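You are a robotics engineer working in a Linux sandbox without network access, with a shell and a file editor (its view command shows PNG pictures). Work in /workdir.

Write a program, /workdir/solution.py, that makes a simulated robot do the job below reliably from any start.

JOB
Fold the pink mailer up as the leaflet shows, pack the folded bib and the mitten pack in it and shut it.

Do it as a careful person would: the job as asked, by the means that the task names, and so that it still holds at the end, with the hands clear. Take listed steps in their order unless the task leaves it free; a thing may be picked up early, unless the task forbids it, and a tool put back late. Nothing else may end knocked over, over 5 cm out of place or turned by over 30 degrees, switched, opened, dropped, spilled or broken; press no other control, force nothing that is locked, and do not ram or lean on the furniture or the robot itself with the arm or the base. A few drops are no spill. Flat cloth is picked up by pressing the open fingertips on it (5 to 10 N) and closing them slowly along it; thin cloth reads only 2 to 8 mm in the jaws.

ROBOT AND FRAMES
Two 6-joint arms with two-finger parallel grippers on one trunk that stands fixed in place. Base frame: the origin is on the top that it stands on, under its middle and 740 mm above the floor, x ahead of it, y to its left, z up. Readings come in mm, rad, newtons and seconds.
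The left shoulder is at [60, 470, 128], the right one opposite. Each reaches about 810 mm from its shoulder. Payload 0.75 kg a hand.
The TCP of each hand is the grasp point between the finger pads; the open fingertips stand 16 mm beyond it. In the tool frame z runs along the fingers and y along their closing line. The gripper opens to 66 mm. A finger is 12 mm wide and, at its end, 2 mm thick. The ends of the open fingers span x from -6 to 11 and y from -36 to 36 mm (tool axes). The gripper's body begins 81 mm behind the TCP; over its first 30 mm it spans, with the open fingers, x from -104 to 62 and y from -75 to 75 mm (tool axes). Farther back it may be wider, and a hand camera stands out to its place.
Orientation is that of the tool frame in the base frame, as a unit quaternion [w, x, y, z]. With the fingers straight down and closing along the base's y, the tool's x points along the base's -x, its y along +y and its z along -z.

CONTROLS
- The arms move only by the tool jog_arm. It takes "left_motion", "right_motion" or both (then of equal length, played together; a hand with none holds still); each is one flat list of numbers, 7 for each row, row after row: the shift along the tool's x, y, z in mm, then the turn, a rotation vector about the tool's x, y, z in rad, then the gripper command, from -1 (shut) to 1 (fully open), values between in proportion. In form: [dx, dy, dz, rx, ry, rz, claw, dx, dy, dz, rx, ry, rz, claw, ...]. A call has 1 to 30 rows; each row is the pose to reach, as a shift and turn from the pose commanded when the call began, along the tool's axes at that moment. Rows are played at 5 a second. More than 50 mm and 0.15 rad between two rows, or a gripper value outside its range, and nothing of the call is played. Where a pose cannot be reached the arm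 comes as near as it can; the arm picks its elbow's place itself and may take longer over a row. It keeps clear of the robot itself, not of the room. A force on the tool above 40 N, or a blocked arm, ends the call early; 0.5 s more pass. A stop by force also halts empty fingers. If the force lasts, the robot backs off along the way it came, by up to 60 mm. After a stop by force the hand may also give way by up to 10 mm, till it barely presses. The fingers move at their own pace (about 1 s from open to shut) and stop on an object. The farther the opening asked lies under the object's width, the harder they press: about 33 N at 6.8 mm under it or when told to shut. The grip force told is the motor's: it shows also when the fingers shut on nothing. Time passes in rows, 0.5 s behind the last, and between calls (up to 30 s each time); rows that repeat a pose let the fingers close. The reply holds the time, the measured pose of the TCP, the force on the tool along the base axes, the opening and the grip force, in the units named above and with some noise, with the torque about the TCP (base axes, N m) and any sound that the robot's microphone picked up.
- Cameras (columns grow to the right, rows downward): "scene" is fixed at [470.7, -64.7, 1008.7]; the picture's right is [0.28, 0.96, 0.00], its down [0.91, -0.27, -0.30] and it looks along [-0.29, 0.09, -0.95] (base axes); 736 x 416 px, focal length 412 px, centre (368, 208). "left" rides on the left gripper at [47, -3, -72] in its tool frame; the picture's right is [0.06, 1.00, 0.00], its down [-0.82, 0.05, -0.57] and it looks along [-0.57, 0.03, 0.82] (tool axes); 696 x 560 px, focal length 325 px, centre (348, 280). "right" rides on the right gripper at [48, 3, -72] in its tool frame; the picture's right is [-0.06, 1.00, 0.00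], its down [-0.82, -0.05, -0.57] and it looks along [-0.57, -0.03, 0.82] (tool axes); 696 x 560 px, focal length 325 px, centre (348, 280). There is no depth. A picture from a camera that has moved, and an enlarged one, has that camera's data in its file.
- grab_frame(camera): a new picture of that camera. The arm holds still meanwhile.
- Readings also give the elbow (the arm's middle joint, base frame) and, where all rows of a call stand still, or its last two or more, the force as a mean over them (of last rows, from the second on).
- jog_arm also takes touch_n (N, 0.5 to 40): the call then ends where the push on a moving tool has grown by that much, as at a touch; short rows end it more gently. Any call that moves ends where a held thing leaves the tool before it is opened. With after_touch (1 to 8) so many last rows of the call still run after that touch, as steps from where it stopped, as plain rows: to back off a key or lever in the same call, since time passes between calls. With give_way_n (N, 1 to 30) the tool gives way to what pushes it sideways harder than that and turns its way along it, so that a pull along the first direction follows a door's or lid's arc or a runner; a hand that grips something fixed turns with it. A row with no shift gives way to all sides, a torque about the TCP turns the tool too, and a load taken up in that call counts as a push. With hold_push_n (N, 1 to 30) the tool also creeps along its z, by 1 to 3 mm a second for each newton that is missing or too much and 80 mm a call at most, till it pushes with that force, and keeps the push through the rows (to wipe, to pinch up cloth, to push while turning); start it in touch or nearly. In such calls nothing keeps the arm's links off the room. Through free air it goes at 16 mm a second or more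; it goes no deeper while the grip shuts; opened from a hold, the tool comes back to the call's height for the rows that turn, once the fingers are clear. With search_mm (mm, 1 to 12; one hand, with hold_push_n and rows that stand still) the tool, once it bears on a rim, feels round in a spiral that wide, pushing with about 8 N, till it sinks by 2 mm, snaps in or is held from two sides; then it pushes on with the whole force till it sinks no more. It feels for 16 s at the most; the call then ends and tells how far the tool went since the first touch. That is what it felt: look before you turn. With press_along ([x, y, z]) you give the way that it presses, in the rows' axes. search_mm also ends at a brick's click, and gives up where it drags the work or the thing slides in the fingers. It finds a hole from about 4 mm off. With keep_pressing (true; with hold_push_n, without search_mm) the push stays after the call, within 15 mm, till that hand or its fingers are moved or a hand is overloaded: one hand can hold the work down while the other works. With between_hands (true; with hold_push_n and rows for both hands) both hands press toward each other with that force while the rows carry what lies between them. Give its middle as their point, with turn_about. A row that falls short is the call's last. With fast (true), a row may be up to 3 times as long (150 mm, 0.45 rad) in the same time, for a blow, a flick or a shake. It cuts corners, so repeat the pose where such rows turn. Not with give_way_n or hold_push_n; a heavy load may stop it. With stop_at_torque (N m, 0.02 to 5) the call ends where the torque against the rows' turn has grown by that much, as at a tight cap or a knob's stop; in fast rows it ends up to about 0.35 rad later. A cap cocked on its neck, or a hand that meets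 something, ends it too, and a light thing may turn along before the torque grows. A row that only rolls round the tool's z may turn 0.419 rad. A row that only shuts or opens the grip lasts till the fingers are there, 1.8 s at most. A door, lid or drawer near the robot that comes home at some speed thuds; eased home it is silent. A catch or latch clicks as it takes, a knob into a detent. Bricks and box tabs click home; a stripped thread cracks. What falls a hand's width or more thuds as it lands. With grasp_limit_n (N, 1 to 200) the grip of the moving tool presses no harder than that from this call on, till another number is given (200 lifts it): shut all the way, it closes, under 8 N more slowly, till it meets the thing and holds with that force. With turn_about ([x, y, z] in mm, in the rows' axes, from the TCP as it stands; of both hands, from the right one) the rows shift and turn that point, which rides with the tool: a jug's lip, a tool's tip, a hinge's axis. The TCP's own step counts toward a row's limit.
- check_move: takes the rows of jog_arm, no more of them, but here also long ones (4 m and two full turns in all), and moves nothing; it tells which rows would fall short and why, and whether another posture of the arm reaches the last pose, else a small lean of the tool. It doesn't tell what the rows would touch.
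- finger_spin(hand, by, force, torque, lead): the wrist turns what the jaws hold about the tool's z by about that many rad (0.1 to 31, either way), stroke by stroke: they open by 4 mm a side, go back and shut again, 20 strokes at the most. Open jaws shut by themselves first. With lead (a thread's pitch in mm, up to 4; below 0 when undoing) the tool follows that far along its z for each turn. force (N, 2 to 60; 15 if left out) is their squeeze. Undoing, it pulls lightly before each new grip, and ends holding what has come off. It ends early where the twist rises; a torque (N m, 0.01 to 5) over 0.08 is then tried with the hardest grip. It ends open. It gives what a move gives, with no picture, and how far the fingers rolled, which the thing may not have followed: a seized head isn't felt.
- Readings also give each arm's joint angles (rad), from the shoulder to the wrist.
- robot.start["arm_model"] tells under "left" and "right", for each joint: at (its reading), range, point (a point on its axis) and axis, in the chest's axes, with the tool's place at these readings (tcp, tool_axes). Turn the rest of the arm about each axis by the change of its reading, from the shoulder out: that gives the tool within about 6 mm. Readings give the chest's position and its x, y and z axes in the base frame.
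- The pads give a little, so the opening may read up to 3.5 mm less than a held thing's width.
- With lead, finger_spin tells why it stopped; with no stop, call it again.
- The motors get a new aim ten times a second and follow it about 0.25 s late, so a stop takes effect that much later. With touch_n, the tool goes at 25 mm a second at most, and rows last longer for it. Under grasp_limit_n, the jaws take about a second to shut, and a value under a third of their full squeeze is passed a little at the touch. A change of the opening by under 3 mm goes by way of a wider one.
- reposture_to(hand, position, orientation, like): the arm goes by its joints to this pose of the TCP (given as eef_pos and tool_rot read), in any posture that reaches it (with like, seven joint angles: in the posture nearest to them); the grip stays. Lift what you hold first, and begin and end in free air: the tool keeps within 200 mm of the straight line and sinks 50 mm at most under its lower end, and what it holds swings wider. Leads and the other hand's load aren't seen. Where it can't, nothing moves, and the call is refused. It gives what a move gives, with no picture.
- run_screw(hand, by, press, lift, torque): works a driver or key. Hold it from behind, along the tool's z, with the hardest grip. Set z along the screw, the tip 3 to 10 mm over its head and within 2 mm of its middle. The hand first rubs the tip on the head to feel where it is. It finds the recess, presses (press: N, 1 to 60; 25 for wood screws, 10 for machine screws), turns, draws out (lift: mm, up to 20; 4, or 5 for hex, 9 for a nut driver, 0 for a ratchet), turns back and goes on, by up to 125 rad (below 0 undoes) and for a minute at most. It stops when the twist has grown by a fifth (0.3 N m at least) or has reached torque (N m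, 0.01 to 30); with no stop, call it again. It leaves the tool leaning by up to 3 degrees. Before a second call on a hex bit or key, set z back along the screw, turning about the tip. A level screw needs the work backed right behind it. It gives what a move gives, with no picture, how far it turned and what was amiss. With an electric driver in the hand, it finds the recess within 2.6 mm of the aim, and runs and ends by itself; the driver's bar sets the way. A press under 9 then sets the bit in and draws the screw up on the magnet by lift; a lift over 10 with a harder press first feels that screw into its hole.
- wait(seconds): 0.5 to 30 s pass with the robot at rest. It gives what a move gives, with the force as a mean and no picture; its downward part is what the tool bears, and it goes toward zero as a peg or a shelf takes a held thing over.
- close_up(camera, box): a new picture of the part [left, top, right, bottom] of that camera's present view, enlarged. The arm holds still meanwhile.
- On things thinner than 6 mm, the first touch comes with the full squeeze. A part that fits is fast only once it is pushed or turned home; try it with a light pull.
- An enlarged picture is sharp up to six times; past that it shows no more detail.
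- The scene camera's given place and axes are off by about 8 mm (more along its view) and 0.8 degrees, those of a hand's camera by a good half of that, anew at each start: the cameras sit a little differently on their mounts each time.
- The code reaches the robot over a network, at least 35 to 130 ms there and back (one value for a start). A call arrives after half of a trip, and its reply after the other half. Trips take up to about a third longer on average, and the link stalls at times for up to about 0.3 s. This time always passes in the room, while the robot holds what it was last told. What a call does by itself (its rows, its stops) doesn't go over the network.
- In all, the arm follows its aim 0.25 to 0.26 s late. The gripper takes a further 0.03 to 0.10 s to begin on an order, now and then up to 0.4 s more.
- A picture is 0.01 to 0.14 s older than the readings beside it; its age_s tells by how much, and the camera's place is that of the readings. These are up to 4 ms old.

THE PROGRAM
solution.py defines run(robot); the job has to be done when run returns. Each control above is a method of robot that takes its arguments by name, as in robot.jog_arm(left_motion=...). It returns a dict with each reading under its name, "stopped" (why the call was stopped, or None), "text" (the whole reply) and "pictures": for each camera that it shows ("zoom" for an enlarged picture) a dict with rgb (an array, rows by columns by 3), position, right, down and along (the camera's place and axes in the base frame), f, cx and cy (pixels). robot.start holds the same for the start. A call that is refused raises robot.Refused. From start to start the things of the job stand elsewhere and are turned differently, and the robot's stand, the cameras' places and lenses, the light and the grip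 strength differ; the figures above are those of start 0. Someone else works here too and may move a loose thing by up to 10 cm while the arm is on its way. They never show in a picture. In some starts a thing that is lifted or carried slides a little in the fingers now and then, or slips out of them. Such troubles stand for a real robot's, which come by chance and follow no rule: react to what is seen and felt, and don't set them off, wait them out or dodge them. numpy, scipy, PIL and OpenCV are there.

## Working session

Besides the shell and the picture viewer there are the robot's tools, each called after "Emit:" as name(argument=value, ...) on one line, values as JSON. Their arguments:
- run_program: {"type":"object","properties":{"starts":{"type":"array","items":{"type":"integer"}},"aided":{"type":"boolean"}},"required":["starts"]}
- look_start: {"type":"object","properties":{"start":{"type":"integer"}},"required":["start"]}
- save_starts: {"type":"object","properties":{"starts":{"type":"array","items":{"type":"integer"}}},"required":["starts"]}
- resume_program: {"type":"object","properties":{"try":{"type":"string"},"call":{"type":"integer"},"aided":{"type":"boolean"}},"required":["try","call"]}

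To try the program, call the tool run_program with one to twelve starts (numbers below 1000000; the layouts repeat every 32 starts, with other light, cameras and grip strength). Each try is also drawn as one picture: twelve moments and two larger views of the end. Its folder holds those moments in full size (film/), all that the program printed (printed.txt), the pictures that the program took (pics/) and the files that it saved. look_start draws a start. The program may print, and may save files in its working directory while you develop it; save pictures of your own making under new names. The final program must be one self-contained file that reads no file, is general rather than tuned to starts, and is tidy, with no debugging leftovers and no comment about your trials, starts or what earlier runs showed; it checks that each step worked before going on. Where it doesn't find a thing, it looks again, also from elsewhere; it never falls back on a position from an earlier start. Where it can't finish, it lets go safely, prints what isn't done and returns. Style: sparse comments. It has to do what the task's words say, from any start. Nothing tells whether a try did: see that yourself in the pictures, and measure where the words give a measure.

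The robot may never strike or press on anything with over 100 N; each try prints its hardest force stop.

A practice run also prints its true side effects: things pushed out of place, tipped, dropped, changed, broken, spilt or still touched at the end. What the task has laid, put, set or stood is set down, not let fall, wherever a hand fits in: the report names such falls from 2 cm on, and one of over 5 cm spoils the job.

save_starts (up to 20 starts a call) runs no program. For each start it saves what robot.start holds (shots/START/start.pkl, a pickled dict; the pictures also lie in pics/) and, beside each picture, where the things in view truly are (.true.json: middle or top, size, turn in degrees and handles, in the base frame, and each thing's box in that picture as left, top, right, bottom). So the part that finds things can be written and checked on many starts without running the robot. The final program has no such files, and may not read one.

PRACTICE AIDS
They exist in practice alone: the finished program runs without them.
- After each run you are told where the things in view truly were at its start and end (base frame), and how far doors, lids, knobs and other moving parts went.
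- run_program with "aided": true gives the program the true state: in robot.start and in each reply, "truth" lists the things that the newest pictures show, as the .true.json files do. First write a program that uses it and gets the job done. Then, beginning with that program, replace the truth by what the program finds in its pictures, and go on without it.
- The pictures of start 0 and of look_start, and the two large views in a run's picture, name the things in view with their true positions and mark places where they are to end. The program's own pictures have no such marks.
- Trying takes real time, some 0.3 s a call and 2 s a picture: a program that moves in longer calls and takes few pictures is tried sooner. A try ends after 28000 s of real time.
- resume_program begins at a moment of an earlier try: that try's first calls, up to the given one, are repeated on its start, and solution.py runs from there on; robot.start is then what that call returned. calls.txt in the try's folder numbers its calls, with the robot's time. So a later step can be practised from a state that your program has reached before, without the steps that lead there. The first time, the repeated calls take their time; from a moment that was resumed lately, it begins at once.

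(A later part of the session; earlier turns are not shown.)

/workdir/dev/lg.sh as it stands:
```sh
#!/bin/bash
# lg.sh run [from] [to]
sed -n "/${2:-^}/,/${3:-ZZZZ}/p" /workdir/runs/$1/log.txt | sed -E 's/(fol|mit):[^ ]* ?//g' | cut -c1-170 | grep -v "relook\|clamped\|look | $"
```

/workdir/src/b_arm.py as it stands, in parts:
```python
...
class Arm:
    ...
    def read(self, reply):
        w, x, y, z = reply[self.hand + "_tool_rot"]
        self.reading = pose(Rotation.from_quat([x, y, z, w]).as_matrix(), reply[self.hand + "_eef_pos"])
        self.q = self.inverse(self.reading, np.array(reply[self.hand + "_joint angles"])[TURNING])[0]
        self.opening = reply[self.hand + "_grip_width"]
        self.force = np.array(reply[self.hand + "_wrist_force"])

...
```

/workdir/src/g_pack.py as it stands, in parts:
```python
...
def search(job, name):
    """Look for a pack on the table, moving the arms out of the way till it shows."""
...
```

```bash
cd /workdir; for r in runs/072_*; do echo "$r $(grep -o "squeeze': [0-9]*" $r/log.txt) retries: $(grep -c '^== .*([2-9])' $r/log.txt) $(tail -2 $r/log.txt | head -1 | cut -c1-60)"; sed -n '/== shut the lid/,$p' $r/log.txt | grep -o "tuck_flap=[0-9]*\|STOP\|== shut" | sed 's/tuck_flap=//' | tr '\n' ' '; echo; grep -E ">>|gap|^shut" $r/log.txt | sed "s/'//g; s/Llid_wing.*}//" | cut -c1-110; done
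```

```text
runs/072_start207 squeeze': 0 retries: 1 The mailer is packed and shut.
== shut 56 68 90 102 113 124 128 135 105 101 94 88 89 
   >> pressed {lid: -0.2, back: 83.2, front: 89.8, tuck_flap: 0.0,  210,-3,2
   >> pressed {lid: -0.2, back: 83.6, front: 89.8, tuck_flap: 0.0,  212,-1,2
   >> pressed {lid: 91.3, back: 91.2, front: 89.1, tuck_flap: 88.3,  232,17,2
#435 gap 0.0 | 
   >> gap {lid: 90.9, back: 91.2, front: 89.1, tuck_flap: 88.7,  232,16,2
   >> later {lid: 90.9, back: 91.2, front: 89.1, tuck_flap: 88.7,  232,16,2
runs/072_start212 squeeze': 16 retries: 1 The mailer is packed and shut.
== shut 69 85 101 111 120 122 153 126 127 128 107 100 99 92 91 90 
   >> pressed {lid: -0.2, back: 83.5, front: 89.6, tuck_flap: 0.0,  208,-4,2
   >> pressed {lid: -0.2, back: 83.6, front: 89.6, tuck_flap: 0.0,  209,-3,2
   >> pressed {lid: 91.3, back: 91.2, front: 89.2, tuck_flap: 91.4,  227,20,2
#438 gap 0.0 | 
   >> gap {lid: 90.7, back: 91.2, front: 89.2, tuck_flap: 89.8,  227,19,2
   >> later {lid: 90.7, back: 91.2, front: 89.2, tuck_flap: 89.8,  227,19,2
runs/072_start213 squeeze': 0 retries: 1 The mailer is packed and shut.
== shut 67 84 101 110 118 123 125 129 104 100 95 88 
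   >> pressed {lid: -0.3, back: 83.6, front: 90.1, tuck_flap: 0.0,  206,0,2
   >> pressed {lid: -0.3, back: 83.8, front: 90.1, tuck_flap: 0.0,  209,0,2
   >> pressed {lid: 91.3, back: 91.2, front: 89.1, tuck_flap: 88.3,  226,23,2
#439 gap 0.0 | 
   >> gap {lid: 91.2, back: 91.2, front: 89.1, tuck_flap: 88.4,  226,23,2
   >> later {lid: 91.2, back: 91.2, front: 89.1, tuck_flap: 88.4,  226,23,2
runs/072_start214 squeeze': 28 retries: 7 Not done: shut the lid
== shut 69 86 99 107 110 118 145 125 124 123 110 101 94 88 96 == shut 91 88 96 == shut 90 88 96 == shut 88 97 == shut 98 90 88 95 == shut 
   >> pressed {lid: -0.2, back: 83.3, front: 89.6, tuck_flap: -0.0,  208,0,2
   >> pressed {lid: 0.0, back: 83.4, front: 89.3, tuck_flap: -0.0,  209,1,2
   >> pressed {lid: 91.3, back: 91.2, front: 89.1, tuck_flap: 88.3,  226,20,2
#447 gap 8.0 | 
   >> gap {lid: 83.0, back: 91.2, front: 89.1, tuck_flap: 95.9,  226,19,2
   >> pressed {lid: 91.3, back: 91.2, front: 89.1, tuck_flap: 88.3,  227,17,2
#470 gap 8.5 | 
   >> gap {lid: 82.5, back: 91.2, front: 89.1, tuck_flap: 96.3,  227,16,2
   >> pressed {lid: 91.3, back: 91.2, front: 89.0, tuck_flap: 88.3,  227,13,2
#493 gap 7.5 | 
   >> gap {lid: 83.2, back: 91.2, front: 89.0, tuck_flap: 95.7,  227,12,2
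   >> pressed {lid: 91.3, back: 91.2, front: 88.9, tuck_flap: 88.3,  228,11,2
#515 gap 10.5 | 
   >> gap {lid: 81.0, back: 91.2, front: 88.9, tuck_flap: 97.3,  228,9,2
   >> pressed {lid: 91.3, back: 91.2, front: 88.8, tuck_flap: 88.3,  228,7,2
#538 gap 6.5 | 
   >> gap {lid: 83.8, back: 91.2, front: 88.8, tuck_flap: 95.2,  229,6,2
   >> later {lid: 83.8, back: 91.2, front: 88.8, tuck_flap: 95.2,  229,6,2
runs/072_start215 squeeze': 16 retries: 1 The mailer is packed and shut.
== shut 67 85 99 118 122 121 148 122 130 131 104 101 96 89 90 
   >> pressed {lid: -0.3, back: 83.4, front: 89.6, tuck_flap: 0.1,  216,0,2
   >> pressed {lid: -0.3, back: 83.5, front: 89.7, tuck_flap: 0.1,  217,2,2
   >> pressed {lid: 91.3, back: 91.2, front: 89.2, tuck_flap: 88.8,  237,21,2
#442 gap 0.0 | 
   >> gap {lid: 90.1, back: 91.2, front: 89.1, tuck_flap: 89.5,  237,19,2
   >> later {lid: 90.1, back: 91.2, front: 89.1, tuck_flap: 89.5,  237,19,2
runs/072_start216 squeeze': 0 retries: 1 The mailer is packed and shut.
== shut 56 68 86 99 106 112 STOP 120 123 122 104 99 93 88 
   >> pressed {lid: -0.2, back: 83.7, front: 89.7, tuck_flap: 0.0,  209,1,2
   >> pressed {lid: -0.2, back: 84.0, front: 89.7, tuck_flap: 0.0,  210,4,2
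   >> pressed {lid: 91.3, back: 91.2, front: 89.1, tuck_flap: 88.3,  228,24,2
#456 gap 0.0 | 
   >> gap {lid: 91.3, back: 91.2, front: 89.1, tuck_flap: 88.3,  229,24,2
   >> later {lid: 91.3, back: 91.2, front: 89.1, tuck_flap: 88.3,  229,24,2
runs/072_start217 squeeze': 28 retries: 6 Not done: shut the lid
== shut 70 86 99 108 STOP STOP 118 121 146 123 127 124 102 100 90 88 96 == shut 91 88 96 == shut 91 88 96 == shut 88 99 == shut 90 88 95 == shut 
   >> pressed {lid: -0.3, back: 83.3, front: 89.9, tuck_flap: 0.0,  212,-2,2
   >> pressed {lid: -0.2, back: 83.4, front: 89.9, tuck_flap: 0.0,  212,0,2
   >> pressed {lid: 91.3, back: 91.2, front: 89.1, tuck_flap: 88.3,  230,22,2
#441 gap 8.0 | 
   >> gap {lid: 82.8, back: 91.2, front: 89.1, tuck_flap: 96.0,  230,22,2
   >> pressed {lid: 91.3, back: 91.2, front: 89.1, tuck_flap: 88.3,  231,21,2
#464 gap 8.0 | 
   >> gap {lid: 82.6, back: 91.2, front: 89.1, tuck_flap: 96.2,  231,20,2
   >> pressed {lid: 91.3, back: 91.2, front: 89.0, tuck_flap: 88.3,  231,19,2
#487 gap 7.0 | 
   >> gap {lid: 83.3, back: 91.2, front: 89.0, tuck_flap: 95.7,  231,19,2
   >> pressed {lid: 91.3, back: 91.2, front: 88.9, tuck_flap: 88.3,  232,17,2
#509 gap 13.5 | 
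   >> gap {lid: 78.8, back: 91.2, front: 88.9, tuck_flap: 98.9,  232,17,2
   >> pressed {lid: 91.3, back: 91.2, front: 88.8, tuck_flap: 88.3,  232,16,2
#532 gap 7.0 | 
   >> gap {lid: 83.5, back: 91.2, front: 88.8, tuck_flap: 95.4,  232,16,2
   >> later {lid: 83.5, back: 91.2, front: 88.8, tuck_flap: 95.4,  232,16,2
runs/072_start218 squeeze': 16 retries: 1 The mailer is packed and shut.
== shut 71 87 102 112 120 121 154 125 131 132 110 100 94 91 
   >> pressed {lid: -0.2, back: 83.3, front: 89.8, tuck_flap: 0.0,  214,0,2
   >> pressed {lid: -0.2, back: 83.6, front: 89.7, tuck_flap: 0.0,  213,2,2
   >> pressed {lid: 91.4, back: 91.2, front: 89.3, tuck_flap: 93.9,  233,24,2
#441 gap 0.0 | 
   >> gap {lid: 91.1, back: 91.2, front: 89.3, tuck_flap: 90.7,  233,23,2
   >> later {lid: 91.1, back: 91.2, front: 89.3, tuck_flap: 90.7,  233,23,2
runs/072_start219 squeeze': 0 retries: 1 The mailer is packed and shut.
== shut 68 83 99 108 115 STOP 122 130 129 104 99 93 88 
   >> pressed {lid: -0.2, back: 83.6, front: 89.5, tuck_flap: 0.0,  221,-1,2
   >> pressed {lid: -0.2, back: 83.8, front: 89.2, tuck_flap: 0.0,  219,3,2
   >> pressed {lid: 91.3, back: 91.2, front: 89.1, tuck_flap: 88.3,  238,23,2
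#438 gap 0.0 | 
   >> gap {lid: 91.2, back: 91.2, front: 89.1, tuck_flap: 88.4,  238,25,2
   >> later {lid: 91.2, back: 91.2, front: 89.1, tuck_flap: 88.4,  238,25,2
runs/072_start220 squeeze': 28 retries: 6 Not done: shut the lid
== shut 57 68 84 96 108 118 120 147 124 104 100 98 88 99 == shut 100 92 88 98 == shut 92 88 98 == shut 92 88 97 == shut 98 92 88 97 == shut 
   >> pressed {lid: -0.3, back: 82.8, front: 89.2, tuck_flap: 0.0,  212,2,2
   >> pressed {lid: -0.3, back: 83.5, front: 89.0, tuck_flap: 0.0,  212,3,2
   >> pressed {lid: 91.3, back: 91.2, front: 89.1, tuck_flap: 88.3,  232,22,2
#453 gap 14.5 | 
   >> gap {lid: 78.1, back: 91.2, front: 89.1, tuck_flap: 99.4,  232,20,2
   >> pressed {lid: 91.3, back: 91.2, front: 89.1, tuck_flap: 88.3,  232,19,2
#476 gap 12.0 | 
   >> gap {lid: 80.1, back: 91.2, front: 89.1, tuck_flap: 98.1,  232,18,2
   >> pressed {lid: 91.3, back: 91.2, front: 89.0, tuck_flap: 88.3,  233,17,2
#500 gap 12.5 | 
   >> gap {lid: 79.9, back: 91.2, front: 89.0, tuck_flap: 98.2,  233,15,2
   >> pressed {lid: 91.3, back: 91.2, front: 88.9, tuck_flap: 88.3,  233,15,2
#523 gap 11.0 | 
   >> gap {lid: 80.9, back: 91.2, front: 88.9, tuck_flap: 97.4,  233,14,2
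   >> pressed {lid: 91.3, back: 91.2, front: 88.8, tuck_flap: 88.3,  233,13,2
#546 gap 9.5 | 
   >> gap {lid: 81.9, back: 91.2, front: 88.8, tuck_flap: 96.6,  233,12,2
   >> later {lid: 81.9, back: 91.2, front: 88.8, tuck_flap: 96.6,  233,12,2
runs/072_start221 squeeze': 16 retries: 1 The mailer is packed and shut.
== shut 57 67 86 102 110 121 124 153 127 113 101 100 93 90 
   >> pressed {lid: -0.1, back: 83.2, front: 89.7, tuck_flap: 0.0,  211,-3,2
   >> pressed {lid: -0.1, back: 83.4, front: 89.7, tuck_flap: 0.0,  212,0,2
   >> pressed {lid: 91.4, back: 91.2, front: 89.3, tuck_flap: 92.9,  230,23,2
#448 gap 0.0 | 
   >> gap {lid: 91.1, back: 91.2, front: 89.2, tuck_flap: 90.3,  231,22,2
   >> later {lid: 91.1, back: 91.2, front: 89.2, tuck_flap: 90.3,  231,22,2
runs/072_start239 squeeze': 0 retries: 1 The mailer is packed and shut.
== shut 68 85 96 110 116 118 119 118 104 100 95 88 
   >> pressed {lid: -0.3, back: 83.3, front: 89.6, tuck_flap: 0.0,  211,-3,2
   >> pressed {lid: -0.3, back: 83.5, front: 89.6, tuck_flap: 0.0,  213,-1,2
   >> pressed {lid: 91.3, back: 91.2, front: 89.1, tuck_flap: 88.3,  233,20,2
#435 gap 0.0 | 
   >> gap {lid: 91.3, back: 91.2, front: 89.1, tuck_flap: 88.3,  233,18,2
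   >> later {lid: 91.3, back: 91.2, front: 89.1, tuck_flap: 88.3,  233,18,2
```

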